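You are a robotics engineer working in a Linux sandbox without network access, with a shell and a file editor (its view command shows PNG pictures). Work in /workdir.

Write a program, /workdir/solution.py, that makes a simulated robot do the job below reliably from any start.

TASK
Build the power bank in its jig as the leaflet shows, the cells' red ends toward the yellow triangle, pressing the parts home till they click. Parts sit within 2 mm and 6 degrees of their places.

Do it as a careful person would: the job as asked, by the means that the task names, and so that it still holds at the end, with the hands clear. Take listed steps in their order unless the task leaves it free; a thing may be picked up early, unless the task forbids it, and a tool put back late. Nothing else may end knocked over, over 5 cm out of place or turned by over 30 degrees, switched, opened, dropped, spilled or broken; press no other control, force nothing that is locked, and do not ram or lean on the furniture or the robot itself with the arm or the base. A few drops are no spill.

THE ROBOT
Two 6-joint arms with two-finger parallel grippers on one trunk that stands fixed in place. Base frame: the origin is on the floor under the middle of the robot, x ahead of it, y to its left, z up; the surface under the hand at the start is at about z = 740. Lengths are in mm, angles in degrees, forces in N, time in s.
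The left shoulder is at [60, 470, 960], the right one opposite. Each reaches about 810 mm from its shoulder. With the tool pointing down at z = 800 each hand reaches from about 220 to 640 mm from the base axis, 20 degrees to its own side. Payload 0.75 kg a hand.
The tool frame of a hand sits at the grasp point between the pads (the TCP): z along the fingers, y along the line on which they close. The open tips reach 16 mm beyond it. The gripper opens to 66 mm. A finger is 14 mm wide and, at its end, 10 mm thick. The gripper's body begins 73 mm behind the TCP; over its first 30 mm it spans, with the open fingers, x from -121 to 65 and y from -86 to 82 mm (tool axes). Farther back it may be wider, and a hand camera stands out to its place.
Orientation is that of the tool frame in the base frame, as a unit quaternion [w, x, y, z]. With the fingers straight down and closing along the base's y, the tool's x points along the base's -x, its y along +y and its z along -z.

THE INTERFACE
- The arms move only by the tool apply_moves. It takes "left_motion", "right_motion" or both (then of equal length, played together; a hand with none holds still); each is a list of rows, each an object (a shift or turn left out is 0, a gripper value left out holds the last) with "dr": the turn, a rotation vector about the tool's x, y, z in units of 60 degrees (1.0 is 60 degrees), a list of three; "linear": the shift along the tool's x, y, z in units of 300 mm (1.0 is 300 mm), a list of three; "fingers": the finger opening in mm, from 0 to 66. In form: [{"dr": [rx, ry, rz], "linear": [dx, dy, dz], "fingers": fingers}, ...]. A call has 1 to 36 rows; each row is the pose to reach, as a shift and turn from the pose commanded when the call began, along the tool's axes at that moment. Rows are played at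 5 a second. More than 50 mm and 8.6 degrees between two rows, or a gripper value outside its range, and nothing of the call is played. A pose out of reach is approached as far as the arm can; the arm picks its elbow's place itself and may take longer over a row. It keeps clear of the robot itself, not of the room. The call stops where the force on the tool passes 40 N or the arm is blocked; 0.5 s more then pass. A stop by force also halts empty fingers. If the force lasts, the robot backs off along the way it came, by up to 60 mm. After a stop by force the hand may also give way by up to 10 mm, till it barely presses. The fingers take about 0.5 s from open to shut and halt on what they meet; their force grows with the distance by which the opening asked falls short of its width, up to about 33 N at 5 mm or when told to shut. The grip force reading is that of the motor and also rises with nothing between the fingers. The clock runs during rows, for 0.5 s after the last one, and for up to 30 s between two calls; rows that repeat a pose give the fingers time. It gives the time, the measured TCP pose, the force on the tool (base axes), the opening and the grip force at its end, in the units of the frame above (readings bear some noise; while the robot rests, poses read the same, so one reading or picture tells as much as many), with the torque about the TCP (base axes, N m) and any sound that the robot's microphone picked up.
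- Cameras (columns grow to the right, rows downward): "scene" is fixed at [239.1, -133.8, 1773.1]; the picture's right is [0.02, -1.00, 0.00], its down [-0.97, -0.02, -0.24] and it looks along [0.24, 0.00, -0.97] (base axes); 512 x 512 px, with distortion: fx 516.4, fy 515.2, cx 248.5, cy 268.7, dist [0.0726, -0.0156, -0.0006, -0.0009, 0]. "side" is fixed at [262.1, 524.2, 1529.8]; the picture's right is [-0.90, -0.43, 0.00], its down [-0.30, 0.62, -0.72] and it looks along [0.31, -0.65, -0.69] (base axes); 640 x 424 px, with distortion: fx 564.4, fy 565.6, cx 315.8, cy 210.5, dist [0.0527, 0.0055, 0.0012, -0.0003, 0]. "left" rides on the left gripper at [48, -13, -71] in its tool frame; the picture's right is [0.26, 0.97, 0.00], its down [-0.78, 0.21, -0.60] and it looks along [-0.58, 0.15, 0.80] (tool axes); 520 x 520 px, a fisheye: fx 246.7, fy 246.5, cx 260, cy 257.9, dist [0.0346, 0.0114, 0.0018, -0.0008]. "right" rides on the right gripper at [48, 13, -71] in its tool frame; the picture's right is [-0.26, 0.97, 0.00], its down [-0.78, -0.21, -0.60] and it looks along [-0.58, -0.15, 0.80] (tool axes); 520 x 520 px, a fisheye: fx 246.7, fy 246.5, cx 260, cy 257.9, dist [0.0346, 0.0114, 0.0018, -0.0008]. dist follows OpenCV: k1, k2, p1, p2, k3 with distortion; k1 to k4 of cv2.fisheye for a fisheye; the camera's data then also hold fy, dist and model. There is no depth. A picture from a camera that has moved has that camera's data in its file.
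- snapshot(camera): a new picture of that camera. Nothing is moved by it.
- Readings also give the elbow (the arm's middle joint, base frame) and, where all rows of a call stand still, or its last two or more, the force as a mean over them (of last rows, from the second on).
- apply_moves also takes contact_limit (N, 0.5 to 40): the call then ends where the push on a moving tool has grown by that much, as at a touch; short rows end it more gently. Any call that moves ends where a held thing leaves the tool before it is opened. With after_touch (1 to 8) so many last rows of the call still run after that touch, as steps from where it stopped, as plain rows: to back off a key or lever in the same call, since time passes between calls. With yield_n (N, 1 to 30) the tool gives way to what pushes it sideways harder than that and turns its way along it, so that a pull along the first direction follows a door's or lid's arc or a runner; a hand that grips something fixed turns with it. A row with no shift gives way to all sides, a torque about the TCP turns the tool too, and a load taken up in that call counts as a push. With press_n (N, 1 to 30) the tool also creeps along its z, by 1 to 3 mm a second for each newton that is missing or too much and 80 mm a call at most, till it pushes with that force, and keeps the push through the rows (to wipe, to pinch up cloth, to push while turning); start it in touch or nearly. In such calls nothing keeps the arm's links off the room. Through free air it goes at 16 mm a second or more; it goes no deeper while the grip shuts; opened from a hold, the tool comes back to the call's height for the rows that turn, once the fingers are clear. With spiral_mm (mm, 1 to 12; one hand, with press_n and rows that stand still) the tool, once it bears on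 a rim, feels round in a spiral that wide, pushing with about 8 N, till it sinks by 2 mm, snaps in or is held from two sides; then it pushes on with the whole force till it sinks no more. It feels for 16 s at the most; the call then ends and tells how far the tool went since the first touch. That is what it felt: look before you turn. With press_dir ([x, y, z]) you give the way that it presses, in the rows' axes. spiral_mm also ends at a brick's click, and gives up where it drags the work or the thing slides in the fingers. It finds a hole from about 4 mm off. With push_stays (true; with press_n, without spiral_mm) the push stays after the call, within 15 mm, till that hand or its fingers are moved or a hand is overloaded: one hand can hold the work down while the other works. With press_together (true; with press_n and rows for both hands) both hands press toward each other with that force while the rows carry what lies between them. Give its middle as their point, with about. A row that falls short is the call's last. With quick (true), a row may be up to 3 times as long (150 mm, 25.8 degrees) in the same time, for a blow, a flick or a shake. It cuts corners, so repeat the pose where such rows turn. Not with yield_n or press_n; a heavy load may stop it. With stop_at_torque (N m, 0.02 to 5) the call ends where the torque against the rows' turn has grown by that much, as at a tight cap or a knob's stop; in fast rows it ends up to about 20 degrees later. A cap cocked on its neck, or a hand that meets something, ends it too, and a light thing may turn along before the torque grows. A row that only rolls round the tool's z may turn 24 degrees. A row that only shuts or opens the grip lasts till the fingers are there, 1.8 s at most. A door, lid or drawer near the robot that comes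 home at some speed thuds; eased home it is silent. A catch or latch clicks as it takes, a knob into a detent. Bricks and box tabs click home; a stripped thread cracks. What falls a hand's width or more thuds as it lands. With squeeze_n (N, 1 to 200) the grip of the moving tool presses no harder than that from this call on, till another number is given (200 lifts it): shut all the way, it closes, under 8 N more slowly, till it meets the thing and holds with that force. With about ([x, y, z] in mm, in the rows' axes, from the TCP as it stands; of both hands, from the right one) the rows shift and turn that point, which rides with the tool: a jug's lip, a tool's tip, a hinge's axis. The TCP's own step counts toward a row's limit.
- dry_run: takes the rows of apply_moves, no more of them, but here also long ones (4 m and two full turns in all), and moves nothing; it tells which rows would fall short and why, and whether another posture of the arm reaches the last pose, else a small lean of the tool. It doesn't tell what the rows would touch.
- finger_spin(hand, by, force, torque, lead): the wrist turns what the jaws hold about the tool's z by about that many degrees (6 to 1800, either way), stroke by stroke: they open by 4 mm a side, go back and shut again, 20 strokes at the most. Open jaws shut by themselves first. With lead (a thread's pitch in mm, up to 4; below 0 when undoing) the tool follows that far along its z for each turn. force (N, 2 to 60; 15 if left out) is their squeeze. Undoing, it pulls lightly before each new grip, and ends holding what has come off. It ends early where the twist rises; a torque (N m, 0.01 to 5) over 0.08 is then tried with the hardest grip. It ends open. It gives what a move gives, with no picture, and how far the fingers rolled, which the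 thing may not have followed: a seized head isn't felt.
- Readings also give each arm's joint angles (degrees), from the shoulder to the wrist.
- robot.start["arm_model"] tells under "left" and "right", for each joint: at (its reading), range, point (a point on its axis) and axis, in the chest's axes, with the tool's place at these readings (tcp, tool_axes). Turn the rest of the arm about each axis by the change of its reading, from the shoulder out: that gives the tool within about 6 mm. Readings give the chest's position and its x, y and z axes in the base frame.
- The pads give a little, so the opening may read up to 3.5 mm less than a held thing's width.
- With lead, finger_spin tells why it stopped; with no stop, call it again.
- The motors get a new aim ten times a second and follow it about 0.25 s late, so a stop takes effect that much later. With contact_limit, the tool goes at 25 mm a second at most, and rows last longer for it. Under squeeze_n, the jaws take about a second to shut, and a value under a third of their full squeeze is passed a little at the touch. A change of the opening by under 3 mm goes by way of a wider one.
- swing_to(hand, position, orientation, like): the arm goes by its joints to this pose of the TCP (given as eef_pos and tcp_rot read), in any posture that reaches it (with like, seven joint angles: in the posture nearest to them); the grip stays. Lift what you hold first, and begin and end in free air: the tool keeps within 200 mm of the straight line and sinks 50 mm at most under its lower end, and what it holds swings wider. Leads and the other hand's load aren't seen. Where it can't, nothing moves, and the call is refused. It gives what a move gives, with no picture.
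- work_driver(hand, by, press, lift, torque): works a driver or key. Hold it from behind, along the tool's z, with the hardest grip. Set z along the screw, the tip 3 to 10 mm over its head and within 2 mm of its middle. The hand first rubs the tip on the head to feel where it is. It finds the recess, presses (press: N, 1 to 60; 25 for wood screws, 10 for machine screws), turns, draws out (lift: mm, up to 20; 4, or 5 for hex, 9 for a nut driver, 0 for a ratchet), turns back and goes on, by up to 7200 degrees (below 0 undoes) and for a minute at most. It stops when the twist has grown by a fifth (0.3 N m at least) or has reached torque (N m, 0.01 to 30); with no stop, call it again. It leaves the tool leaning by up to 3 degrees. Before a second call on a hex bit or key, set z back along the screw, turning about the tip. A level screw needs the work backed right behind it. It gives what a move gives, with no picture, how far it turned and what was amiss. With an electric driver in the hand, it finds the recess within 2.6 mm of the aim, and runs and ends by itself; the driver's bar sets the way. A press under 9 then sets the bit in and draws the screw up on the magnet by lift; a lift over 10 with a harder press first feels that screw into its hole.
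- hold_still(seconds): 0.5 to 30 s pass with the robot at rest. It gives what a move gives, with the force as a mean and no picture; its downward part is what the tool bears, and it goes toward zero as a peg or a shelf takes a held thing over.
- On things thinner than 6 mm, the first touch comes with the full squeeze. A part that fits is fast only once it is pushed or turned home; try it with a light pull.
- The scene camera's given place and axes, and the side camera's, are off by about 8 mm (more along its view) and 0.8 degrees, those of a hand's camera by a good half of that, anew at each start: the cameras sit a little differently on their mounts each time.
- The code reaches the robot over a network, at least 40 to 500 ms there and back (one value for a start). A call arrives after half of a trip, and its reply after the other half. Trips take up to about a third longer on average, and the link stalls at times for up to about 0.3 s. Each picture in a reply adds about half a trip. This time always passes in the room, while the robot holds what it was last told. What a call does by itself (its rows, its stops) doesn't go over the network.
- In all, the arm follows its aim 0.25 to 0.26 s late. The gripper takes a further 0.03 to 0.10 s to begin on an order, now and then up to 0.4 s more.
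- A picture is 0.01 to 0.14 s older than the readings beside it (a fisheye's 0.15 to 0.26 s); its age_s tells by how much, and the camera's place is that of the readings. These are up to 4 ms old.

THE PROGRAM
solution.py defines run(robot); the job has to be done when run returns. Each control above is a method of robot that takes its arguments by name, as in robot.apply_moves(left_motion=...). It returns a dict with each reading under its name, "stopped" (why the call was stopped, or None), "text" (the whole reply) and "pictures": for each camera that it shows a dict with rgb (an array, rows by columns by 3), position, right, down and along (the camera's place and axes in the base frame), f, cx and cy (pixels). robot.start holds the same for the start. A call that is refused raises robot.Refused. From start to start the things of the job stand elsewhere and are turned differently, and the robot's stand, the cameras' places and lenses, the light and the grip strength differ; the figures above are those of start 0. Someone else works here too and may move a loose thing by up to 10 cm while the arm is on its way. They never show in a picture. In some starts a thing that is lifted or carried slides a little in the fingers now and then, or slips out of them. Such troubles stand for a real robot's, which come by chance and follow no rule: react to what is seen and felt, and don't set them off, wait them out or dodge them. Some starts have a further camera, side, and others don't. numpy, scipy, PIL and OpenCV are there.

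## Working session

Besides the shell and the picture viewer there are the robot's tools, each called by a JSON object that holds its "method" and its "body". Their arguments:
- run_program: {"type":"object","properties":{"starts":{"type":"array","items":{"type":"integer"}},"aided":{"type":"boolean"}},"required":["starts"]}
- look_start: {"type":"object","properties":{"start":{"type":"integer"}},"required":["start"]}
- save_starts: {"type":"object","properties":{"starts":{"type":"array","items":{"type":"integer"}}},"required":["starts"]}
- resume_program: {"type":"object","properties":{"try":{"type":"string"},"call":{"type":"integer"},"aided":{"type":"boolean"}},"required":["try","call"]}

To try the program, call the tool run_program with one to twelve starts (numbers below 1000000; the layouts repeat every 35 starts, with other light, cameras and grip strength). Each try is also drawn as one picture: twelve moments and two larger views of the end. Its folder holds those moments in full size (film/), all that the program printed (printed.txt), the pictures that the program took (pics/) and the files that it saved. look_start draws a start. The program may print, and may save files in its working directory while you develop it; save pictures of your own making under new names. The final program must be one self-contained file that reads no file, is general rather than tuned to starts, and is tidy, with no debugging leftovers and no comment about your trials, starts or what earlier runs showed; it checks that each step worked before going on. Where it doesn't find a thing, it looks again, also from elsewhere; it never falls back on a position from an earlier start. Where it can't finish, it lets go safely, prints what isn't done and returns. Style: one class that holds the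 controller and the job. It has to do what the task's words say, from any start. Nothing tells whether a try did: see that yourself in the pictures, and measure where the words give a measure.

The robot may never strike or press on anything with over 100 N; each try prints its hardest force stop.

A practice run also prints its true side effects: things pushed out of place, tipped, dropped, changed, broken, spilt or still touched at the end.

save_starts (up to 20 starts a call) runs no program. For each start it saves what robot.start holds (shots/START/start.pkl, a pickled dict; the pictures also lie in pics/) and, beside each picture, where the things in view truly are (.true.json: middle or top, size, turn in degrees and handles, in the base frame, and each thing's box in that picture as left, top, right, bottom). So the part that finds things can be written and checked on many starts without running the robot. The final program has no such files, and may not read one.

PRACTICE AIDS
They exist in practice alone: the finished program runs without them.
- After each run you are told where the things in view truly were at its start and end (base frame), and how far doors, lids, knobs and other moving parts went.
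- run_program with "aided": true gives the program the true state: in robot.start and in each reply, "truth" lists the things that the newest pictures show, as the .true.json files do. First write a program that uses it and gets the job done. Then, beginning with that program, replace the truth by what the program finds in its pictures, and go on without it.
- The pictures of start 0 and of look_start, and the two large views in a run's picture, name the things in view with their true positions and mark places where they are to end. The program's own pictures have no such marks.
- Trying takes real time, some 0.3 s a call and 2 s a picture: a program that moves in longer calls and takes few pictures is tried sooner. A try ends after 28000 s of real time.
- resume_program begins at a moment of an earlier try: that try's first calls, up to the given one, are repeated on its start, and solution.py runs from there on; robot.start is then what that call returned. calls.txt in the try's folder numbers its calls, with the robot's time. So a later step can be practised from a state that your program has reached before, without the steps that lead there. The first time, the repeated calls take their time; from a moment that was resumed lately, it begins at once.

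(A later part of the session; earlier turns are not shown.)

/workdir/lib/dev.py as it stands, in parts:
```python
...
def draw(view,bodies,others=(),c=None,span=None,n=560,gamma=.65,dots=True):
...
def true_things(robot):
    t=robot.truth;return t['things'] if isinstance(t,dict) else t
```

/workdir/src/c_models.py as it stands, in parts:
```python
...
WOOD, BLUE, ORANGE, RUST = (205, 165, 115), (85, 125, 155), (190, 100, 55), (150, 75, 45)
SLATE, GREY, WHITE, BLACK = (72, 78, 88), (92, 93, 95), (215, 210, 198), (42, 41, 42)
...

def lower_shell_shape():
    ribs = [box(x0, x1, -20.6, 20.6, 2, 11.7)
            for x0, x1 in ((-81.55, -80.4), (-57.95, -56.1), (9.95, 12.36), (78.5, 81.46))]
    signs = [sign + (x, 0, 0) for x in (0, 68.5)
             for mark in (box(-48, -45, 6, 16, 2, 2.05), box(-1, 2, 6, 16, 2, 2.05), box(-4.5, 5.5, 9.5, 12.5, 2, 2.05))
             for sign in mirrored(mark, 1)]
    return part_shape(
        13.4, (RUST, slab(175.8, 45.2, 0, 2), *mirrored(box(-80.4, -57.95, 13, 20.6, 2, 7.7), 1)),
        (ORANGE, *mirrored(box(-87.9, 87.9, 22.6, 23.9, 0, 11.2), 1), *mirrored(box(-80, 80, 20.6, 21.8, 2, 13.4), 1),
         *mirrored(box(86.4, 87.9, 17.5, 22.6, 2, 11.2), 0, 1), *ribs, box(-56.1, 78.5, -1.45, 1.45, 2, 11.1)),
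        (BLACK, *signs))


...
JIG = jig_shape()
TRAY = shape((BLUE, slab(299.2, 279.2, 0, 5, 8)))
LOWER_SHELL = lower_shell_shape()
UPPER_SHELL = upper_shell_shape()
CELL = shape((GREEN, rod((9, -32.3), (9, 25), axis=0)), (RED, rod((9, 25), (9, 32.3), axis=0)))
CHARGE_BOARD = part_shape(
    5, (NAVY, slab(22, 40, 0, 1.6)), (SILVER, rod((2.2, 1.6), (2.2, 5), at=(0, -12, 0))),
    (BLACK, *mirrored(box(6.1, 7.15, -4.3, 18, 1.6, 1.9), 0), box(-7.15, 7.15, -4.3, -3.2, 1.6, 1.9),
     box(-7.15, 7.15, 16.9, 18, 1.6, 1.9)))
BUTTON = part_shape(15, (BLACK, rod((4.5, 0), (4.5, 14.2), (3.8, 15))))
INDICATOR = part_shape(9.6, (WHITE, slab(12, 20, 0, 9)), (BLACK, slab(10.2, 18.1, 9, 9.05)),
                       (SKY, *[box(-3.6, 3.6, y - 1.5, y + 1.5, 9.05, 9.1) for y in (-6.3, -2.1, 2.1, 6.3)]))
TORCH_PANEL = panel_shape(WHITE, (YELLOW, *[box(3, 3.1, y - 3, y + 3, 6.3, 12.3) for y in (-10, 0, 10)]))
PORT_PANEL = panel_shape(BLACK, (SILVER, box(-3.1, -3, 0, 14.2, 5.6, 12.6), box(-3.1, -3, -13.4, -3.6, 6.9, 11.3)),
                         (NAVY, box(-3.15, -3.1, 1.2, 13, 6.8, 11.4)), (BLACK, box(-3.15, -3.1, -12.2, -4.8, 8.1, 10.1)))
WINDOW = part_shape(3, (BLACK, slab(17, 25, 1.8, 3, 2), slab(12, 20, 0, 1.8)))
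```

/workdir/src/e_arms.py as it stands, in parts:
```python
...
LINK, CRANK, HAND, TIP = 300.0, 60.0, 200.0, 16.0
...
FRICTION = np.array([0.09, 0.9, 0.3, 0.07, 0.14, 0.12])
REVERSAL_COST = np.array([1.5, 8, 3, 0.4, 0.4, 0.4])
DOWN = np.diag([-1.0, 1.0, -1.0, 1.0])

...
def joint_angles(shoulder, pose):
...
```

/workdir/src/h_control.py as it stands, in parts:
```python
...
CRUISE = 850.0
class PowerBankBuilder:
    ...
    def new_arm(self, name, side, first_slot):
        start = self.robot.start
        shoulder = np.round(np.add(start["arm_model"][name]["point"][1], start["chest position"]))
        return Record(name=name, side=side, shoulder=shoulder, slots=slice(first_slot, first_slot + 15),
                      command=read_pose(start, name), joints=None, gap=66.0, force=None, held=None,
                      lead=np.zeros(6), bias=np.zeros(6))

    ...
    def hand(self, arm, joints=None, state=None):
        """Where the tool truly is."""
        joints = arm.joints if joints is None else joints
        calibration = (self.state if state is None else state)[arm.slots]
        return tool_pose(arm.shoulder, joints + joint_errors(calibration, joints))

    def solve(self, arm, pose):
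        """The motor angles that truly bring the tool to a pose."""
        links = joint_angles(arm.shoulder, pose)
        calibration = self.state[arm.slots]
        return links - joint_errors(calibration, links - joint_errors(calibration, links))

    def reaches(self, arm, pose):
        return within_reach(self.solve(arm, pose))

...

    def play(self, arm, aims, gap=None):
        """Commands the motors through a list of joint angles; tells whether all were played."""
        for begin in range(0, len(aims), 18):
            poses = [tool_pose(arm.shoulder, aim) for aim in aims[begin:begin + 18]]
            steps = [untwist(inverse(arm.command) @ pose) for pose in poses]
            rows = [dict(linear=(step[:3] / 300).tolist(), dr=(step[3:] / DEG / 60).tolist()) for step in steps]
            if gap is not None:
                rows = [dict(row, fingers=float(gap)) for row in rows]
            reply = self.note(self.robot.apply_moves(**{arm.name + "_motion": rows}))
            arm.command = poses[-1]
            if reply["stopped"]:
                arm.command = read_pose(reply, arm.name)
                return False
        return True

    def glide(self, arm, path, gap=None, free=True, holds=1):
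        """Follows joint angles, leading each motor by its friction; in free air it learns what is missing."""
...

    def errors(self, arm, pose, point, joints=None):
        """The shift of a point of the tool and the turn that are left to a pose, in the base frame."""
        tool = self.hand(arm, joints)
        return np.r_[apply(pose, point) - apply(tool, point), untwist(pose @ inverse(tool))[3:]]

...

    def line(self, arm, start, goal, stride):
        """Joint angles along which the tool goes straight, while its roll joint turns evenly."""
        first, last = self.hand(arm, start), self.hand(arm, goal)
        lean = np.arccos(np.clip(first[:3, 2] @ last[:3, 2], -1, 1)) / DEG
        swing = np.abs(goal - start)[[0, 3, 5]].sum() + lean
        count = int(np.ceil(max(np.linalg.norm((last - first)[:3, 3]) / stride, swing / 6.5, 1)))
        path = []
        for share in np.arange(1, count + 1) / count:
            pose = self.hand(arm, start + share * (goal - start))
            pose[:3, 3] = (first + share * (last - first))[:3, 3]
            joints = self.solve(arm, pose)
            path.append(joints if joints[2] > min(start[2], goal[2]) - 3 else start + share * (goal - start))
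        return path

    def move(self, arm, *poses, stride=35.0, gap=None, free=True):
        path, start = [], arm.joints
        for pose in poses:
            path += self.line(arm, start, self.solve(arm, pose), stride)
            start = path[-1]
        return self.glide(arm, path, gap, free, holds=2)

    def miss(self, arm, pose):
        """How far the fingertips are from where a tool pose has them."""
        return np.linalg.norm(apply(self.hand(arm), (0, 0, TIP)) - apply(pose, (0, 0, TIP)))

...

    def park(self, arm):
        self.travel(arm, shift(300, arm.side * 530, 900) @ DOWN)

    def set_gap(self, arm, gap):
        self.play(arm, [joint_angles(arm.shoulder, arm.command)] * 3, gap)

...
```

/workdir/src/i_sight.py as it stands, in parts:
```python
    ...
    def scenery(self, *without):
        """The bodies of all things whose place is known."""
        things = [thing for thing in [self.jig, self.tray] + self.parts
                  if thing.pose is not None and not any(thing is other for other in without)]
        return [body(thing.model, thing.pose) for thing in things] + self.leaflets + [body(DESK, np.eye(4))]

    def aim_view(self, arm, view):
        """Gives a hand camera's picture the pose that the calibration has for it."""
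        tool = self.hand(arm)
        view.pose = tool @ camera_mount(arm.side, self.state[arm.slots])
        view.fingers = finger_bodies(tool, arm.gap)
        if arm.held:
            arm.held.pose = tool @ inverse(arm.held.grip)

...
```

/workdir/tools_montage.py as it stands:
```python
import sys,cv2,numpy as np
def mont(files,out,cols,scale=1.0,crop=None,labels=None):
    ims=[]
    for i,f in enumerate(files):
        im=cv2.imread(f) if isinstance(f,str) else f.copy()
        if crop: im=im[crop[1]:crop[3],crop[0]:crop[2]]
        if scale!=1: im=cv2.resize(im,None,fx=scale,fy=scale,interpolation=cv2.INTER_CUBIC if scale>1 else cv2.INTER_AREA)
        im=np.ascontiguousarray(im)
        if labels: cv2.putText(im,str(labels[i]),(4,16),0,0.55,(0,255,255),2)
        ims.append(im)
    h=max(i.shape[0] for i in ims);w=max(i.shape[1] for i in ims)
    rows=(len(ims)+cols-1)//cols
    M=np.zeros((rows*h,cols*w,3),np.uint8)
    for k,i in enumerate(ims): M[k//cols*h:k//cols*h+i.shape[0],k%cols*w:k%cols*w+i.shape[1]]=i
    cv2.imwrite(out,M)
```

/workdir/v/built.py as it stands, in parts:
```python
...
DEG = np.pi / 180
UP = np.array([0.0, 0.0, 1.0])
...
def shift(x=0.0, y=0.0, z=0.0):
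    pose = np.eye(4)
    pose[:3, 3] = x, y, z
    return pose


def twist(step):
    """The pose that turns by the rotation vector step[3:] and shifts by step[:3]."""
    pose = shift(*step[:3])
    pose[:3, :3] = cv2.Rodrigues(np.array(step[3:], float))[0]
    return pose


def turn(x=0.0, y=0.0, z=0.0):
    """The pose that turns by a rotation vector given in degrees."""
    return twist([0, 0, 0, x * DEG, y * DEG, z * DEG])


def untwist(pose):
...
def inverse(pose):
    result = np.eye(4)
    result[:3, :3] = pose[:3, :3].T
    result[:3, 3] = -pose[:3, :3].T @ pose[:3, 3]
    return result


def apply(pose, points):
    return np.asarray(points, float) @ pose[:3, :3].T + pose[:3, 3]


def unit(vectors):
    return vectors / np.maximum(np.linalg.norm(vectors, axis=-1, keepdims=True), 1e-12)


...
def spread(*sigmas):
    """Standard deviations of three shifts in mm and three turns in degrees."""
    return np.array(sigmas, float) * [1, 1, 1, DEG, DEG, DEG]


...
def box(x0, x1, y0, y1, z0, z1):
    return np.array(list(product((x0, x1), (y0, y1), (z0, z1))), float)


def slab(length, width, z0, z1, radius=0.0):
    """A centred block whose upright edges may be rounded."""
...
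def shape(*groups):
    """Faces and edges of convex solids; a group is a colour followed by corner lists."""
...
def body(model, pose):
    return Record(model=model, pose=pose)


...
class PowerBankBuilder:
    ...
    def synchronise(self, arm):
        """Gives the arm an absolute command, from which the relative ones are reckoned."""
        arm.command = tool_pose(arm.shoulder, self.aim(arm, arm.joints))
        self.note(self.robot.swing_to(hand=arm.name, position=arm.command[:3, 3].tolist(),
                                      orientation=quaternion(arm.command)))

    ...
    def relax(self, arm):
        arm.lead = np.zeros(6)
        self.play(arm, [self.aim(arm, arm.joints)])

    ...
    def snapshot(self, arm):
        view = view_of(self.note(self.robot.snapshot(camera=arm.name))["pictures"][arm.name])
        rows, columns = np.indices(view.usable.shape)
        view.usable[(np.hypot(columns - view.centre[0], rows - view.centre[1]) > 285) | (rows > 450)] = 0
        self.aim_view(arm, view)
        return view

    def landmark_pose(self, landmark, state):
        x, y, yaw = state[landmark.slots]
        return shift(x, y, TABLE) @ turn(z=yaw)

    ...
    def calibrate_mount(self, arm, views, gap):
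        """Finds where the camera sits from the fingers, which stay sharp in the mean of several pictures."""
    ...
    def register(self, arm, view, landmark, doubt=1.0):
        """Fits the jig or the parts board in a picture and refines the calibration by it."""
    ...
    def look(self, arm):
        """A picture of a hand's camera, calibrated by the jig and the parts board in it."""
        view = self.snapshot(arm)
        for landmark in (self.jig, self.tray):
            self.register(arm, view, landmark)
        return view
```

View /workdir/v/a.png

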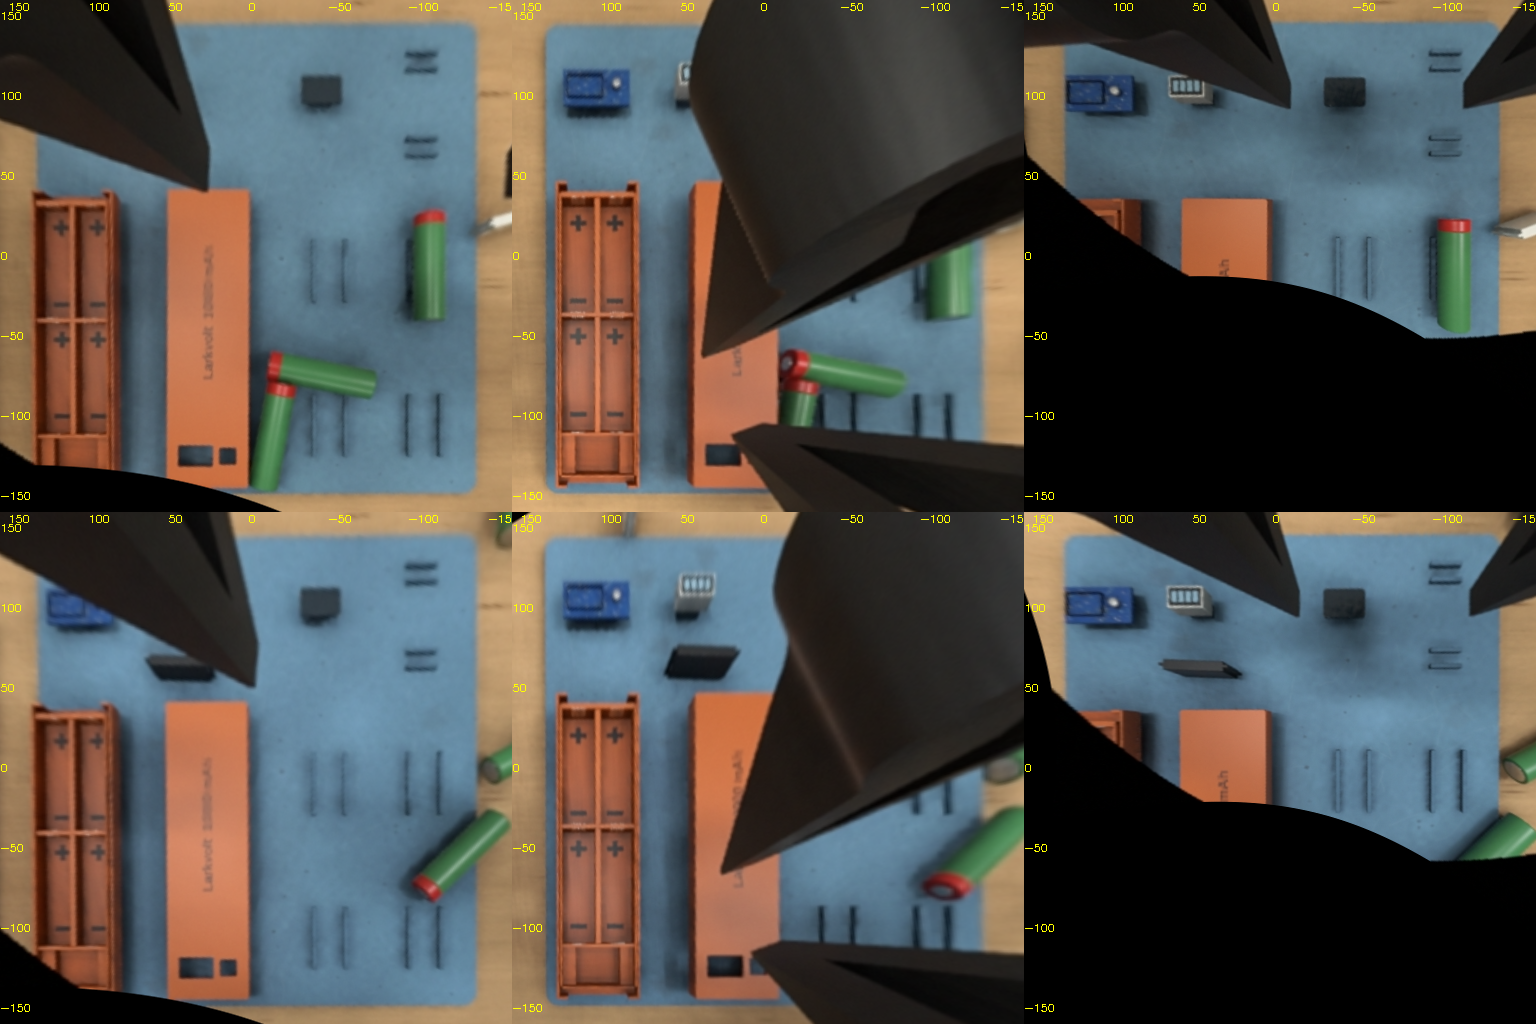

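```bash
cd /workdir && python3 - <<'E'
p='src/c_models.py';s=open(p).read()
s=s.replace('''def lower_shell_shape():''','''def tray_shape():
    rails = [slab(39, 1.4, 5, 9) + (x, y + side, 0) for x, y, side in product((-8, -106), (-48, -107.5), (-10, 10))]
    rails += [slab(1.4, 20.5, 5, 9) + (x + side, -107, 0) for x, side in product((120.5, 67), (-4.8, 4.8))]
    stands = [slab(length, width, 5, 13) + (x, y, 0) for x, y, length, width in (
        (-52, 108, 150, 30), (-52, 28, 150, 30), (100, 108, 12, 24), (100, 50, 7, 12), (100, -40, 9, 14))]
    return shape((BLUE, slab(299.2, 279.2, 0, 5, 8)), (SLATE, *rails, *stands))


def lower_shell_shape():''')
s=s.replace("TRAY = shape((BLUE, slab(299.2, 279.2, 0, 5, 8)))","TRAY = tray_shape()")
open(p,'w').write(s)
E
cat > src/f_grips.py <<'E'
# ---------------------------------------------------------------------- grips

def skin(corners, spacing):
    """Points all over a solid with eight corners."""
    corners = corners.reshape(2, 2, 2, 3)
    counts = [int(np.linalg.norm(np.diff(corners, axis=axis), axis=-1).max() / spacing) + 2 for axis in range(3)]
    shares = np.array(list(product(*[np.linspace(0, 1, count) for count in counts])))
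    shares = shares[((shares == 0) | (shares == 1)).any(1)]
    return np.einsum("in,jn,kn,ijkl->nl", *[np.array([1 - share, share]) for share in shares.T], corners)


WEDGE = np.where(box(0, 1, 0, 1, 0, 1)[:, 2:], box(-1, 9, 0.4, 2, 0, TIP), box(-18.7, 18.9, 4.9, 23.6, -34, 0))
FINGER_SKIN = np.vstack([skin(box(-7, 7, 0, 10, -8, TIP), 2), skin(WEDGE, 4), skin(box(-22, 29, 5, 28, -73, -34), 8)])
HAND_SKIN = np.vstack([skin(solid, 10) for solid in (
    box(-43, 43, -89, 89, -120, -70), box(30, 68, -35, 35, -110, -60), box(-124, -40, -38, 38, -130, -70))])


def hand_points(tool, *gaps):
    fingers = [(FINGER_SKIN + (0, gap / 2, 0)) * (1, side, 1) for gap in gaps for side in (1, -1)]
    return apply(tool, np.vstack(fingers + [HAND_SKIN]))


def clearance(points, bodies, most=6.0):
    """The least distance from points to bodies, up to a limit; below 0 inside them."""
    for thing in bodies:
        model = thing.model
        top = apply(thing.pose, box(*np.c_[model.low, model.high].ravel()))[:, 2].max()
        local = apply(inverse(thing.pose), points[points[:, 2] < top + 6])
        near = local[((local > model.low - 6) & (local < model.high + 6)).all(1)]
        if len(near):
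            heights = near @ model.planes[:, :3].T + model.planes[:, 3]
            most = min(most, np.maximum.reduceat(heights, model.starts, axis=1).min())
    return most


def grips(width, yaw, point, depth, cost=0.0, narrow=False, pitches=(0, 8, 16, 24, 32)):
    """Ways to pinch a part at a point, which the pads cover by depth.

    With yaw 0 the fingers close along the part's y. A narrow feature is taken with the
    lower corner of leaning pads.
    """
    found = []
    for flip, pitch in product((0, 180), sorted({sign * pitch for pitch in pitches for sign in (1, -1)})):
        touch = np.array([np.sign(-pitch) * (6.5 - depth) * narrow, 0, TIP - depth])
        pose = shift(*point) @ turn(z=yaw + flip) @ DOWN @ turn(y=pitch) @ shift(*-touch)
        found.append(Record(pose=pose, width=width, touch=touch, cost=cost))
    return found


def kind(name, model, ways, twins=(np.eye(4),)):
    """A kind of part; twins are the turns that leave it as it is."""
    return Record(name=name, model=model, grips=ways, twins=twins)


PANEL_GRIPS = grips(6, 90, (0, 0, 7), 2.2) + grips(38.7, 0, (0, 0, 6), 2.5, 3, True)
KINDS = {entry.name: entry for entry in (
    kind("lower shell", LOWER_SHELL, grips(47.8, 0, (0, 0, -1), 4)),
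    kind("cell", CELL, [way for x in (0, 10, -10, 20, -20) for way in grips(18, 0, (x, 0, 0), 2.5, abs(x) / 8)],
         [turn(x=roll) for roll in (0, 8, -8, 16, -16, 24, -24, 32, -32)]),
    kind("charge board", CHARGE_BOARD, [way for yaw in (90, 60, 120, 30, 150, 0)
                                        for way in grips(4.4, yaw, (0, -12, 1.2), 1.4, 0, True)]),
    kind("indicator", INDICATOR, grips(20, 0, (0, 0, 2), 2.2, 0, True) + grips(12, 90, (0, 0, 2), 2.2, 0, True)),
    kind("button", BUTTON, grips(9, 0, (0, 0, 5), 2.2, 0, True), [turn(z=yaw) for yaw in range(0, 360, 15)]),
    kind("torch panel", TORCH_PANEL, PANEL_GRIPS),
    kind("port panel", PORT_PANEL, PANEL_GRIPS),
    kind("upper shell", UPPER_SHELL, grips(47.8, 0, (0, 0, 0.5), 3.5)),
    kind("window", WINDOW, grips(17, 90, (0, 0, 0.9), 1.3, 0, True) + grips(25, 0, (0, 0, 0.9), 1.3, 0, True)))}

# The leaflet's steps: each part with the place of its middle above the lower shell's underside.
STEPS = (("lower shell", 0, 0, 6.7), ("cell", -23.1, 11, 11), ("cell", 45.4, 11, 11), ("cell", -23.1, -11, 11),
         ("cell", 45.4, -11, 11), ("charge board", -69.2, 0, 10.2), ("indicator", -69.2, 6.85, 14.1),
         ("button", -69.2, -12, 16.8), ("torch panel", 84.7, 0, 11.3), ("port panel", -84.7, 0, 11.3),
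         ("upper shell", 0, 0, 16.6), ("window", -69.2, 6.85, 21.7))
BED = 19.4


E
python3 - <<'E'
p='/workdir/src/h_control.py';s=open(p).read()
a=s.index("    def errors(");b=s.index("    def line(")
s=s[:a]+s[b:]
a=s.index("    def miss(");b=s.index("    def park(")
s=s[:a]+'''    def swing_in(self, arm, pose, point, rise=5.0, free=True):
        """Comes down on a pose slowly, rocking about a point of the tool so that no joint sticks."""
        pivot = shift(*apply(pose, point)) @ turn(z=self.solve(arm, pose)[0])
        start = self.solve(arm, shift(z=rise) @ pivot @ turn(x=1.1, y=-1.1) @ inverse(pivot) @ pose)
        path = self.line(arm, arm.joints, start, 3.0) + self.line(arm, start, self.solve(arm, pose), rise / 7.5)
        return self.glide(arm, path, free=free, holds=3)

    def miss(self, arm, pose, point):
        """How far a point of the tool is from where a pose has it."""
        return apply(self.hand(arm), point) - apply(pose, point)

    def settle(self, arm, pose, point, tolerance, tries=6):
        """Swings in until a point of the tool is in its place."""
        for _ in range(tries):
            if np.linalg.norm(self.miss(arm, pose, point) * (1, 1, 0.6)) < tolerance:
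                return True
            self.swing_in(arm, pose, point)
            tolerance *= 1.1
        return False

    def above(self, arm, pose):
        """A pose at cruising height over another, drawn in toward the shoulder as far as needed."""
        inward = unit((arm.shoulder - pose[:3, 3]) * (1, 1, 0))
        for step in range(0, 120, 10):
            raised = shift(*(step * inward + UP * max(CRUISE - pose[2, 3], 0))) @ pose
            if self.reaches(arm, raised):
                break
        return raised

    def travel(self, arm, pose, gap=None):
        """Goes up, across and down to a pose."""
        here = self.hand(arm)
        if np.hypot(*(pose - here)[:2, 3]) < 15 and np.linalg.norm(untwist(inverse(here) @ pose)[3:]) < 10 * DEG:
            return self.move(arm, pose, stride=12, gap=gap)
        return self.move(arm, self.above(arm, here), self.above(arm, pose), pose, stride=30, gap=gap)

'''+s[b:]
s=s.replace("def play(self, arm, aims, gap=None):","def play(self, arm, aims, gap=None, **options):").replace('''**{arm.name + "_motion": rows}))''','''**{arm.name + "_motion": rows}, **options))''')
s=s.replace('''        self.travel(arm, shift(300, arm.side * 530, 900) @ DOWN)''','''        if not arm.parked:
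            self.travel(arm, shift(300, arm.side * 530, 900) @ DOWN)
            arm.parked = True

    def take_turn(self, arm):
        """Gets the other arm out of the way."""
        self.park(self.right if arm is self.left else self.left)
        arm.parked = False''')
s=s.replace("held=None,\n","held=None, parked=False,\n")
s=s.replace('''    def set_gap(self, arm, gap):
        self.play(arm, [joint_angles(arm.shoulder, arm.command)] * 3, gap)''','''    def set_gap(self, arm, gap, **options):
        self.play(arm, [joint_angles(arm.shoulder, arm.command)] * 3, gap, **options)''')
open(p,'w').write(s)
p='/workdir/src/e_arms.py';s=open(p).read()
s=s.replace("REVERSAL_COST = np.array([1.5, 8, 3, 0.4, 0.4, 0.4])\n","")
open(p,'w').write(s)
p='/workdir/src/i_sight.py';s=open(p).read()
s=s.replace("arm.held.pose = tool @ inverse(arm.held.grip)","arm.held.pose = tool @ arm.held.in_hand")
open(p,'w').write(s)
E
cat > src/j_plan.py <<'E'
    # ---------------------------------------------------------------- planning

    def strain(self, arm, tool):
        """What a tool pose costs for its lean; endless where the arm cannot work there."""
        lean = np.arccos(np.clip(-tool[2, 2], -1, 1)) / DEG
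        inward = unit((arm.shoulder - tool[:3, 3]) * (1, 1, 0))
        if lean > 52 or not all(self.reaches(arm, shift(*step) @ tool) for step in (-7 * inward, 40 * UP)):
            return np.inf
        return (lean / 12) ** 2 + max(abs(self.solve(arm, tool)[5]) - 140, 0) / 10

    def best_hold(self, arm, part, pose, grip, obstacles, seating, limit=np.inf):
        """The cheapest way to have a part in a grip at a pose: its twin, the opening and the height of release."""
        best = Record(cost=limit, pose=None)
        poses = [pose @ twin for twin in part.kind.twins]
        for strain, index in sorted((self.strain(arm, twin @ grip.pose), i) for i, twin in enumerate(poses)):
            tool = poses[index] @ grip.pose
            options = [(3, rise, 0.4 * rise) for rise in (0, 1, 2, 3, 4.5, 6, 8, 10, 12, 14)] if seating else [
                (16, 0, 0), (9, 0, 0.7), (4, 0, 2.5)]
            for play, rise, cost in options:
                if strain + cost >= best.cost:
                    break
                gap = min(grip.width + play, 66)
                room = clearance(hand_points(shift(z=rise) @ tool, grip.width, gap), obstacles)
                cost += strain + (0 if seating else max(3 - room, 0)) + 4 * max(0.4 - room, 0)
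                if room > -1.5 and cost < best.cost:
                    best = Record(cost=cost, pose=poses[index], gap=gap, rise=rise, room=room)
        return best

    def best_move(self, arms, part, source, target, seating, limit=np.inf):
        """The cheapest way for one arm to bring a part from one pose to another, or None."""
        obstacles, best, options = self.scenery(part), None, []
        for arm, grip in product(arms, part.kind.grips):
            least = [min(self.strain(arm, pose @ twin @ grip.pose) for twin in part.kind.twins)
                     for pose in (source, target)]
            options.append((grip.cost + sum(least), least[1], arm, grip))
        for least, least_there, arm, grip in sorted(options, key=lambda option: option[0]):
            if least >= limit:
                break
            pick = self.best_hold(arm, part, source, grip, obstacles, False, limit - grip.cost - least_there)
            if pick.pose is not None:
                drop = self.best_hold(arm, part, target, grip, obstacles, seating, limit - grip.cost - pick.cost)
                if drop.pose is not None:
                    limit = grip.cost + pick.cost + drop.cost
                    best = Record(arm=arm, grip=grip, pick=pick, drop=drop, cost=limit)
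        return best

E
cat >> lib/dev.py <<'E'
TRUE_NAME={'cell':'lithium cell','indicator':'charge indicator','button':'power button','window':'indicator window'}
def shot_things(s):
    import json
    th={}
    for f in glob.glob(f'/workdir/shots/{s%35}/pics/*.true.json'):
        for t in json.load(open(f))['things']: th[(t['name'],tuple(t['centre']))]=t
    return list(th.values())
E
./py -c "
from lib.dev import *
print(len(FINGER_SKIN),len(HAND_SKIN))
for t in shot_things(22):print(t)
"
```

```text
1158 1244
{'name': 'lower shell', 'centre': [328.0, 93.0, 760.0], 'size': [48.0, 176.0, 14.0], 'yaw': -90.0, 'tilt': 0, 'foot_top_z': [753.0, 766.0], 'box': [159, 32, 219, 166]}
{'name': 'upper shell', 'centre': [328.0, 13.0, 759.0], 'size': [48.0, 176.0, 11.0], 'yaw': -90.0, 'tilt': 0, 'foot_top_z': [753.0, 764.0], 'box': [96, 23, 169, 161]}
{'name': 'lithium cell', 'centre': [557.0, -179.0, 749.0], 'size': [18.0, 65.0, 18.0], 'yaw': -97.0, 'tilt': 0, 'foot_top_z': [740.0, 758.0], 'box': [42, 191, 58, 221]}
{'name': 'lithium cell', 'centre': [394.0, -190.0, 749.0], 'size': [18.0, 65.0, 18.0], 'yaw': -152.0, 'tilt': 0, 'foot_top_z': [740.0, 758.0], 'box': [22, 111, 55, 141]}
{'name': 'lithium cell', 'centre': [325.0, -140.0, 754.0], 'size': [18.0, 65.0, 18.0], 'yaw': 44.0, 'tilt': 0, 'foot_top_z': [745.0, 763.0], 'box': [39, 66, 76, 108]}
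{'name': 'lithium cell', 'centre': [652.0, -110.0, 749.0], 'size': [18.0, 65.0, 18.0], 'yaw': 98.0, 'tilt': 0, 'foot_top_z': [740.0, 758.0]}
{'name': 'charge board', 'centre': [480.0, 93.0, 755.0], 'size': [40.0, 22.0, 5.0], 'yaw': -90.0, 'tilt': 0, 'foot_top_z': [753.0, 758.0], 'box': [161, 188, 178, 196]}
{'name': 'charge indicator', 'centre': [480.0, 35.0, 758.0], 'size': [20.0, 12.0, 10.0], 'yaw': -90.0, 'tilt': 0, 'foot_top_z': [753.0, 763.0], 'box': [132, 185, 145, 198]}
{'name': 'power button', 'centre': [291.0, -198.0, 747.0], 'size': [9.0, 9.0, 15.0], 'yaw': -69.0, 'tilt': 0, 'foot_top_z': [740.0, 755.0], 'box': [29, 60, 44, 75]}
{'name': 'indicator window', 'centre': [480.0, -55.0, 755.0], 'size': [25.0, 17.0, 3.0], 'yaw': -90.0, 'tilt': 0, 'foot_top_z': [753.0, 756.0], 'box': [87, 175, 102, 189]}
{'name': 'port panel', 'centre': [441.0, 30.0, 754.0], 'size': [39.0, 6.0, 19.0], 'yaw': 88.0, 'tilt': 0, 'foot_top_z': [745.0, 764.0], 'box': [124, 160, 153, 176]}
{'name': 'torch panel', 'centre': [547.0, 72.0, 752.0], 'size': [39.0, 6.0, 19.0], 'yaw': 0.0, 'tilt': 8, 'foot_top_z': [740.0, 764.0]}
{'name': 'power bank parts board', 'centre': [380.0, -15.0, 751.0], 'size': [280.0, 300.0, 23.0], 'yaw': -90.0, 'tilt': 0, 'foot_top_z': [740.0, 763.0], 'box': [9, -9, 231, 234]}
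{'name': 'power bank jig', 'centre': [365.0, 200.0, 753.0], 'size': [84.0, 228.0, 27.0], 'yaw': -90.0, 'tilt': 0, 'foot_top_z': [740.0, 767.0], 'box': [212, 58, 316, 218]}
{'name': 'replacement screen', 'centre': [305.0, -283.0, 754.0], 'size': [57.0, 125.0, 2.0], 'yaw': -90.0, 'tilt': 0, 'foot_top_z': [753.0, 755.0], 'box': [-20, 24, 47, 126]}
{'name': 'pressure plate', 'centre': [465.0, -283.0, 757.0], 'size': [60.0, 128.0, 8.0], 'yaw': -90.0, 'tilt': 0, 'foot_top_z': [753.0, 761.0], 'box': [-20, 111, 38, 201]}
```

```bash
cd /workdir && cat > src/k_job.py <<'E'
    # ---------------------------------------------------------------- handling

    def refit(self, part, views, sigma, search=0.0, handle=None):
        """Corrects a part's pose by pictures; tells how well it matches them."""
        handle = shift(*part.pose[:3, 3]) if handle is None else handle
        found = fit(views, [body(part.model, part.pose)], self.scenery(part), handle, sigma, search,
                    (8, 5, 3, 2) if search else (5, 3, 2))
        if found.score > 0.45:
            part.pose = found.motion @ part.pose
        return found.score

    def refit_held(self, arm, view, search=0.0):
        part, tool = arm.held, self.hand(arm)
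        score = self.refit(part, [view], spread(1.2, 0.3, 1.0, 0.7, 2.5, 1.0), search, tool @ shift(*part.grip.touch))
        part.in_hand = inverse(tool) @ part.pose
        return score

    def seat_of(self, part):
        """Where a part belongs."""
        shell = self.parts[0]
        if part is shell:
            return self.jig.pose @ shift(z=BED) @ part.seat
        return shell.pose @ inverse(shell.seat) @ part.seat

    def refit_assembly(self, view, point):
        """Corrects the pose of what is built so far, as seen near a point."""
        built = [part for part in self.parts if part.done]
        group = [body(thing.model, thing.pose) for thing in [self.jig] + built]
        found = fit([view], group, self.scenery(self.jig, *built), shift(*point), spread(1, 1, 1, 0.3, 0.3, 0.3),
                    0, (4, 3, 2))
        if found.score > 0.45:
            for thing in [self.jig] + built:
                thing.pose = found.motion @ thing.pose

    def pick(self, part, plan):
        arm, grip = plan.arm, plan.grip
        twin = inverse(part.pose) @ plan.pick.pose
        self.take_turn(arm)
        views = []
        for height, sigma, search in ((40, spread(8, 8, 1.5, 2, 2, 8), 12), (14, spread(1.5, 1.5, 1, 1, 1, 2), 0)):
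            self.travel(arm, shift(z=height) @ part.pose @ twin @ grip.pose, plan.pick.gap)
            views.append(self.look(arm))
            self.refit(part, views, sigma, search)
        part.pose = part.pose @ twin
        self.settle(arm, part.pose @ grip.pose, grip.touch, 0.7)
        self.set_gap(arm, 0, squeeze_n=15)
        contact = shift(*grip.touch)
        slip = untwist(inverse(self.hand(arm) @ contact) @ part.pose @ grip.pose @ contact) * (1, 0, 1, 0, 1, 0)
        arm.held, part.grip = part, grip
        part.in_hand = contact @ twist(slip) @ inverse(grip.pose @ contact)
        self.move(arm, shift(z=25) @ self.hand(arm), stride=6)
        self.refit_held(arm, self.look(arm))

    def release(self, arm, gap):
        arm.held.pose = self.hand(arm) @ arm.held.in_hand
        self.set_gap(arm, gap)
        arm.held = None
        self.move(arm, shift(z=25) @ self.hand(arm), stride=5)
E
cat > lib/exp.py <<'E'
# experiment helpers
from lib.dev import *
import lib.dev as D
from tools_montage import mont
FITS=[]
_fit=D.fit
def spy_fit(views,group,others,handle,sigma,*a,**k):
    f=_fit(views,group,others,handle,sigma,*a,**k);f.views,f.group,f.others=views,group,others;D.LAST=f;return f
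D.fit=spy_fit
def setup_truth(b,s):
    T=shot_things(s);used=[]
    c=np.array([t for t in T if t['name']=='upper shell'][0]['centre'])
    for l,o in((b.jig,[37,187]),(b.tray,[52,-28])):
        b.state[l.slots]=[c[0]+o[0],c[1]+o[1],0];l.pose=b.landmark_pose(l,b.state)
    for name,x,y,z in STEPS:
        t=[t for t in T if t['name']==TRUE_NAME.get(name,name) and not any(t is u for u in used)]
        pose=None
        if t:used.append(t[0]);pose=shift(*t[0]['centre'])@turn(z=t[0]['yaw']+90)
        b.parts.append(Record(name=name,kind=KINDS[name],model=KINDS[name].model,pose=pose,seat=shift(x,y,z),done=False,in_hand=None,grip=None))
class Dev(PowerBankBuilder):
    shots=0
    def show(self,tag,span=None,c=None):
        f=D.LAST;G=[body(t.model,f.motion@t.pose) for t in f.group];Dev.shots+=1
        print('  fit#%d %s'%(Dev.shots,tag),six(twist(f.step)),'%.2f %d'%(f.score,f.count))
        try:
            if c is None:cv2.imwrite('f%03d.jpg'%Dev.shots,draw(f.views[-1],G,f.others,n=400))
            else:cv2.imwrite('f%03d.jpg'%Dev.shots,draw(f.views[-1],G,f.others,c,span,n=400))
        except Exception as e:print('draw',e)
    def refit(self,part,*a,**k):
        r=super().refit(part,*a,**k);self.show(part.name);return r
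    def refit_assembly(self,view,point):
        super().refit_assembly(view,point);self.show('asm',260,point)
    def settle(self,arm,pose,point,*a,**k):
        n=self.robot.n;r=super().settle(arm,pose,point,*a,**k);print('  settle',r,self.robot.n-n,self.miss(arm,pose,point));return r
    def save(self,tag):
        ix=lambda p:None if p is None else [i for i,q in enumerate(self.parts) if q is p][0]
        pickle.dump(dict(n=self.robot.n,shots=Dev.shots,state=self.state,cov=self.covariance,jig=self.jig.pose,tray=self.tray.pose,
          arms=[dict(vars(a),held=ix(a.held)) for a in self.arms],parts=[{k:v for k,v in vars(p).items() if k not in('kind','model')} for p in self.parts]),open('ck_%s.pkl'%tag,'wb'))
        print('CHECKPOINT',tag,'call',self.robot.n)
    def load(self,path):
        d=pickle.load(open('/workdir/runs/'+path,'rb'));self.robot.n=d['n'];Dev.shots=d['shots'];self.state,self.covariance=d['state'],d['cov'];self.jig.pose,self.tray.pose=d['jig'],d['tray']
        self.parts=[Record(**p,kind=KINDS[p['name']],model=KINDS[p['name']].model) for p in d['parts']]
        for a,v in zip(self.arms,d['arms']):vars(a).update(v);a.held=None if v['held'] is None else self.parts[v['held']]
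    def survey(b,arm):
        j=b.jig.pose[:3,3];t=b.tray.pose[:3,3];b.take_turn(arm)
        P=[(j+[0,-20,170],0),(j+[-60,0,90],-90),(j+[0,20,80],-170),(j+[-80,-60,130],70),(j+[40,0,80],0),(j+[-50,0,70],-30)] if arm.side>0 else [(t+[-40,-40,190],0),(t+[-100,-100,100],90),(t+[80,-120,100],170),(t+[-100,60,130],-70),(t+[60,-60,90],0),(t+[-120,-120,80],30)]
        V=[]
        for i,(p,yaw) in enumerate(P):
            for lean in range(0,40,5):
                a=np.arctan2(*(p-arm.shoulder)[1::-1])/DEG
                pose=shift(*p)@turn(z=a)@turn(y=-lean)@turn(z=yaw-a)@DOWN
                if b.strain(arm,pose)<99:break
            else:print('skip');continue
            b.travel(arm,pose,(66,24)[i%2]);v=b.snapshot(arm);V.append((i%2,v))
            for l in((b.jig,b.tray) if arm.side>0 else (b.tray,b.jig)):
                if not b.register(arm,v,l,5 if i<2 else 1):print('   no',l.name)
        for k,g in enumerate((66,24)):b.calibrate_mount(arm,[v for i,v in V if i==k],g);print('mount',six(twist(D.LAST.step)),D.LAST.score)
        print(b.state[arm.slots],b.state[30:])
    def truth(self,name):
        for t in true_things(self.robot) or []:
            if t['name']==TRUE_NAME.get(name,name):print('  TRUE',t['name'],t['centre'],t['yaw'],t['tilt'],t['foot_top_z'])
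E
cat > solution.py <<'E'
import sys; sys.path.insert(0,'/workdir')
from lib.exp import *
def run(robot):
    robot=Spy(robot);b=Dev(robot);setup_truth(b,22)
    for arm in b.arms:b.synchronise(arm)
    b.survey(b.right);b.survey(b.left);b.save('cal')
    part=b.parts[0];t=time.time();plan=b.best_move(b.arms,part,part.pose,b.seat_of(part),True);print(time.time()-t,plan.arm.name,plan.cost,plan.pick.gap,plan.drop.rise,six(plan.grip.pose))
    arm=plan.arm;b.pick(part,plan);print('gap',arm.gap);b.save('held')
    for h in(22,10):
        goal=lambda:b.seat_of(part)@inverse(part.in_hand)
        b.travel(arm,shift(z=h)@goal());v=b.look(arm);b.refit_held(arm,v);b.refit_assembly(v,b.seat_of(part)[:3,3])
    b.settle(arm,shift(z=7.5)@goal(),part.grip.touch,.5);b.save('over')
    for h in(4,1,-1,-3,-6,-10):
        b.move(arm,shift(z=h)@goal(),stride=1,free=False);print(h,b.miss(arm,goal(),part.grip.touch),arm.force)
    v=b.look(arm);b.truth(part.name);b.relax(arm);b.release(arm,58);v=b.look(arm);b.refit(part,[v],spread(1,1,1,1,1,1));b.truth(part.name);print(six(inverse(b.jig.pose)@part.pose))
    b.save('shell')
E
```

```text
(no output)
```

{"method": "run_program", "body": {"starts": [22], "aided": true}}

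```text
start 22: the program ran to its end; ended at 146 s after 69 calls; force stops 0; side effects: none; picture: runs/017_start22/film.png
truly, at the start (base frame, mm): lower shell middle [328.0, 93.0, 760.0], turned -90.0 degrees; upper shell middle [328.0, 13.0, 759.0], turned -90.0 degrees; lithium cell middle [557.0, -179.0, 749.0], turned -97.0 degrees; lithium cell middle [394.0, -190.0, 749.0], turned -152.0 degrees; lithium cell middle [325.0, -140.0, 754.0], turned 44.0 degrees; lithium cell middle [652.0, -110.0, 749.0], turned 98.0 degrees; charge board middle [480.0, 93.0, 755.0], turned -90.0 degrees; charge indicator middle [480.0, 35.0, 758.0], turned -90.0 degrees; power button middle [291.0, -198.0, 747.0], turned -69.0 degrees; indicator window middle [480.0, -55.0, 755.0], turned -90.0 degrees; port panel middle [441.0, 30.0, 754.0], turned 88.0 degrees; torch panel middle [547.0, 72.0, 752.0], turned 0.0 degrees; power bank parts board middle [380.0, -15.0, 751.0], turned -90.0 degrees; power bank jig middle [365.0, 200.0, 753.0], turned -90.0 degrees; replacement screen middle [305.0, -283.0, 754.0], turned -90.0 degrees; pressure plate middle [465.0, -283.0, 757.0], turned -90.0 degrees
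truly, at the end (base frame, mm): lower shell middle [365.0, 200.0, 767.0], turned -90.0 degrees; upper shell middle [328.0, 13.0, 759.0], turned -90.0 degrees; lithium cell middle [557.0, -179.0, 749.0], turned -97.0 degrees; lithium cell middle [394.0, -190.0, 749.0], turned -152.0 degrees; lithium cell middle [325.0, -140.0, 754.0], turned 44.0 degrees; lithium cell middle [652.0, -110.0, 749.0], turned 98.0 degrees; charge board middle [480.0, 93.0, 755.0], turned -90.0 degrees; charge indicator middle [480.0, 35.0, 758.0], turned -90.0 degrees; power button middle [291.0, -198.0, 747.0], turned -69.0 degrees; indicator window middle [480.0, -55.0, 755.0], turned -90.0 degrees; port panel middle [441.0, 30.0, 754.0], turned 88.0 degrees; torch panel middle [547.0, 72.0, 752.0], turned 0.0 degrees; power bank jig middle [365.0, 200.0, 753.0], turned -90.0 degrees; bed pad middle [305.0, -467.0, 755.0], turned -90.0 degrees; end stop middle [430.0, -469.0, 760.0], turned -90.0 degrees; purple phone middle [305.0, -375.0, 757.0], turned -90.0 degrees
   no parts board
   no parts board
   no parts board
   no jig
   no parts board
   no parts board
   no jig
   no parts board
   no jig
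mount [-5.4  -1.23 -0.01 -0.11  0.19  0.32] 0.977421108283568
mount [-0.06  0.09 -0.23 -0.26 -0.22  0.2 ] 0.9590000316526403
[-0.67  2.71 -2.56 -2.5   2.02  2.13  1.54 -0.62  0.48  5.19  2.73  0.22  0.46  0.52  0.  ] [363.08 200.42   1.88 380.   -15.     0.  ]
mount [-0.92 -0.1   3.35  0.07 -0.14  0.39] 0.9648893748712395
mount [-0.04 -0.17 -0.62  0.05 -0.32  0.06] 0.9424281164085012
[ 1.48  0.32 -0.47 -2.1   0.15  0.33  0.17  0.21  0.04  0.8  -2.73 -0.21 -0.31  0.1  -0.37] [369.58 200.97   1.1  388.66 -12.97   1.11]
CHECKPOINT cal call 41
0.06199002265930176 left 0.0 63.8 0 [  0.   0.  11.   0. 180.   0.]
  fit#1 lower shell [ 6.49  3.05 -0.18 -0.2   0.05  0.87] 0.82 1239
  fit#2 lower shell [ 0.05  0.09  0.04  0.18 -0.1  -0.05] 0.80 2581
  settle True 4 [ 0.81  0.12 -0.82]
  fit#3 lower shell [-0.38  0.01 -0.04  0.13 -0.08 -0.14] 0.78 1335
gap 47.6
CHECKPOINT held call 52
  fit#4 lower shell [-0.01 -0.03  0.03 -0.06 -0.02 -0.  ] 0.80 1337
  fit#5 asm [ 0.21  0.25  0.14 -0.23  0.04 -0.13] 0.94 82
  fit#6 lower shell [-0.01 -0.02  0.03 -0.07 -0.03 -0.  ] 0.80 1337
  fit#7 asm [ 0.23  0.32 -0.08 -0.19 -0.13 -0.12] 0.94 159
  settle True 2 [ 0.37  0.41 -0.08]
CHECKPOINT over call 58
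4 [ 0.72 -0.56  4.83] [-6.9  6.8  7. ]
1 [-0.61  0.07  1.16] [-2.2  1.2  7.3]
-1 [ 0.12 -0.41  0.16] [-6.8  8.   8.4]
-3 [ 0.51 -0.51 -0.44] [-3.5  5.3 10.7]
-6 [ 0.71 -0.6  -0.44] [-11.1  10.5  16.3]
-10 [ 1.21 -0.49 -2.24] [-6.   6.6 18.8]
  TRUE lower shell [365.0, 200.0, 767.0] -90.0 0 [760.0, 773.0]
  fit#8 lower shell [-0.9  -0.1   2.57  1.27  0.21  0.11] 0.82 1372
  TRUE lower shell [365.0, 200.0, 767.0] -90.0 0 [760.0, 773.0]
[ 0.47 -0.16 26.11  0.4  -0.12 -0.01]
CHECKPOINT shell call 69
```

```bash
cd /workdir && cat > fv.py <<'E'
import sys,glob
from tools_montage import mont
fs=sorted(glob.glob('/workdir/runs/%s*/f[0-9]*.jpg'%sys.argv[1]))
if len(sys.argv)>2:
    want=eval('list(%s)'%sys.argv[2]);fs=[f for f in fs if int(f[-7:-4]) in want]
mont(fs,'/workdir/v/a.png',4,labels=[f[-7:-4] for f in fs])
E
./py fv.py 017; cat runs/017_start22/calls.txt | tail -14 | cut -c1-250
```

```text
56 121.8 s snapshot
57 125.6 s apply_moves
58 129.0 s apply_moves
59 130.8 s apply_moves
60 132.6 s apply_moves
61 134.2 s apply_moves
62 136.0 s apply_moves
63 138.2 s apply_moves
64 141.2 s apply_moves
65 141.3 s snapshot
66 142.4 s apply_moves
67 143.8 s apply_moves
68 145.8 s apply_moves
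69 145.9 s snapshot
```

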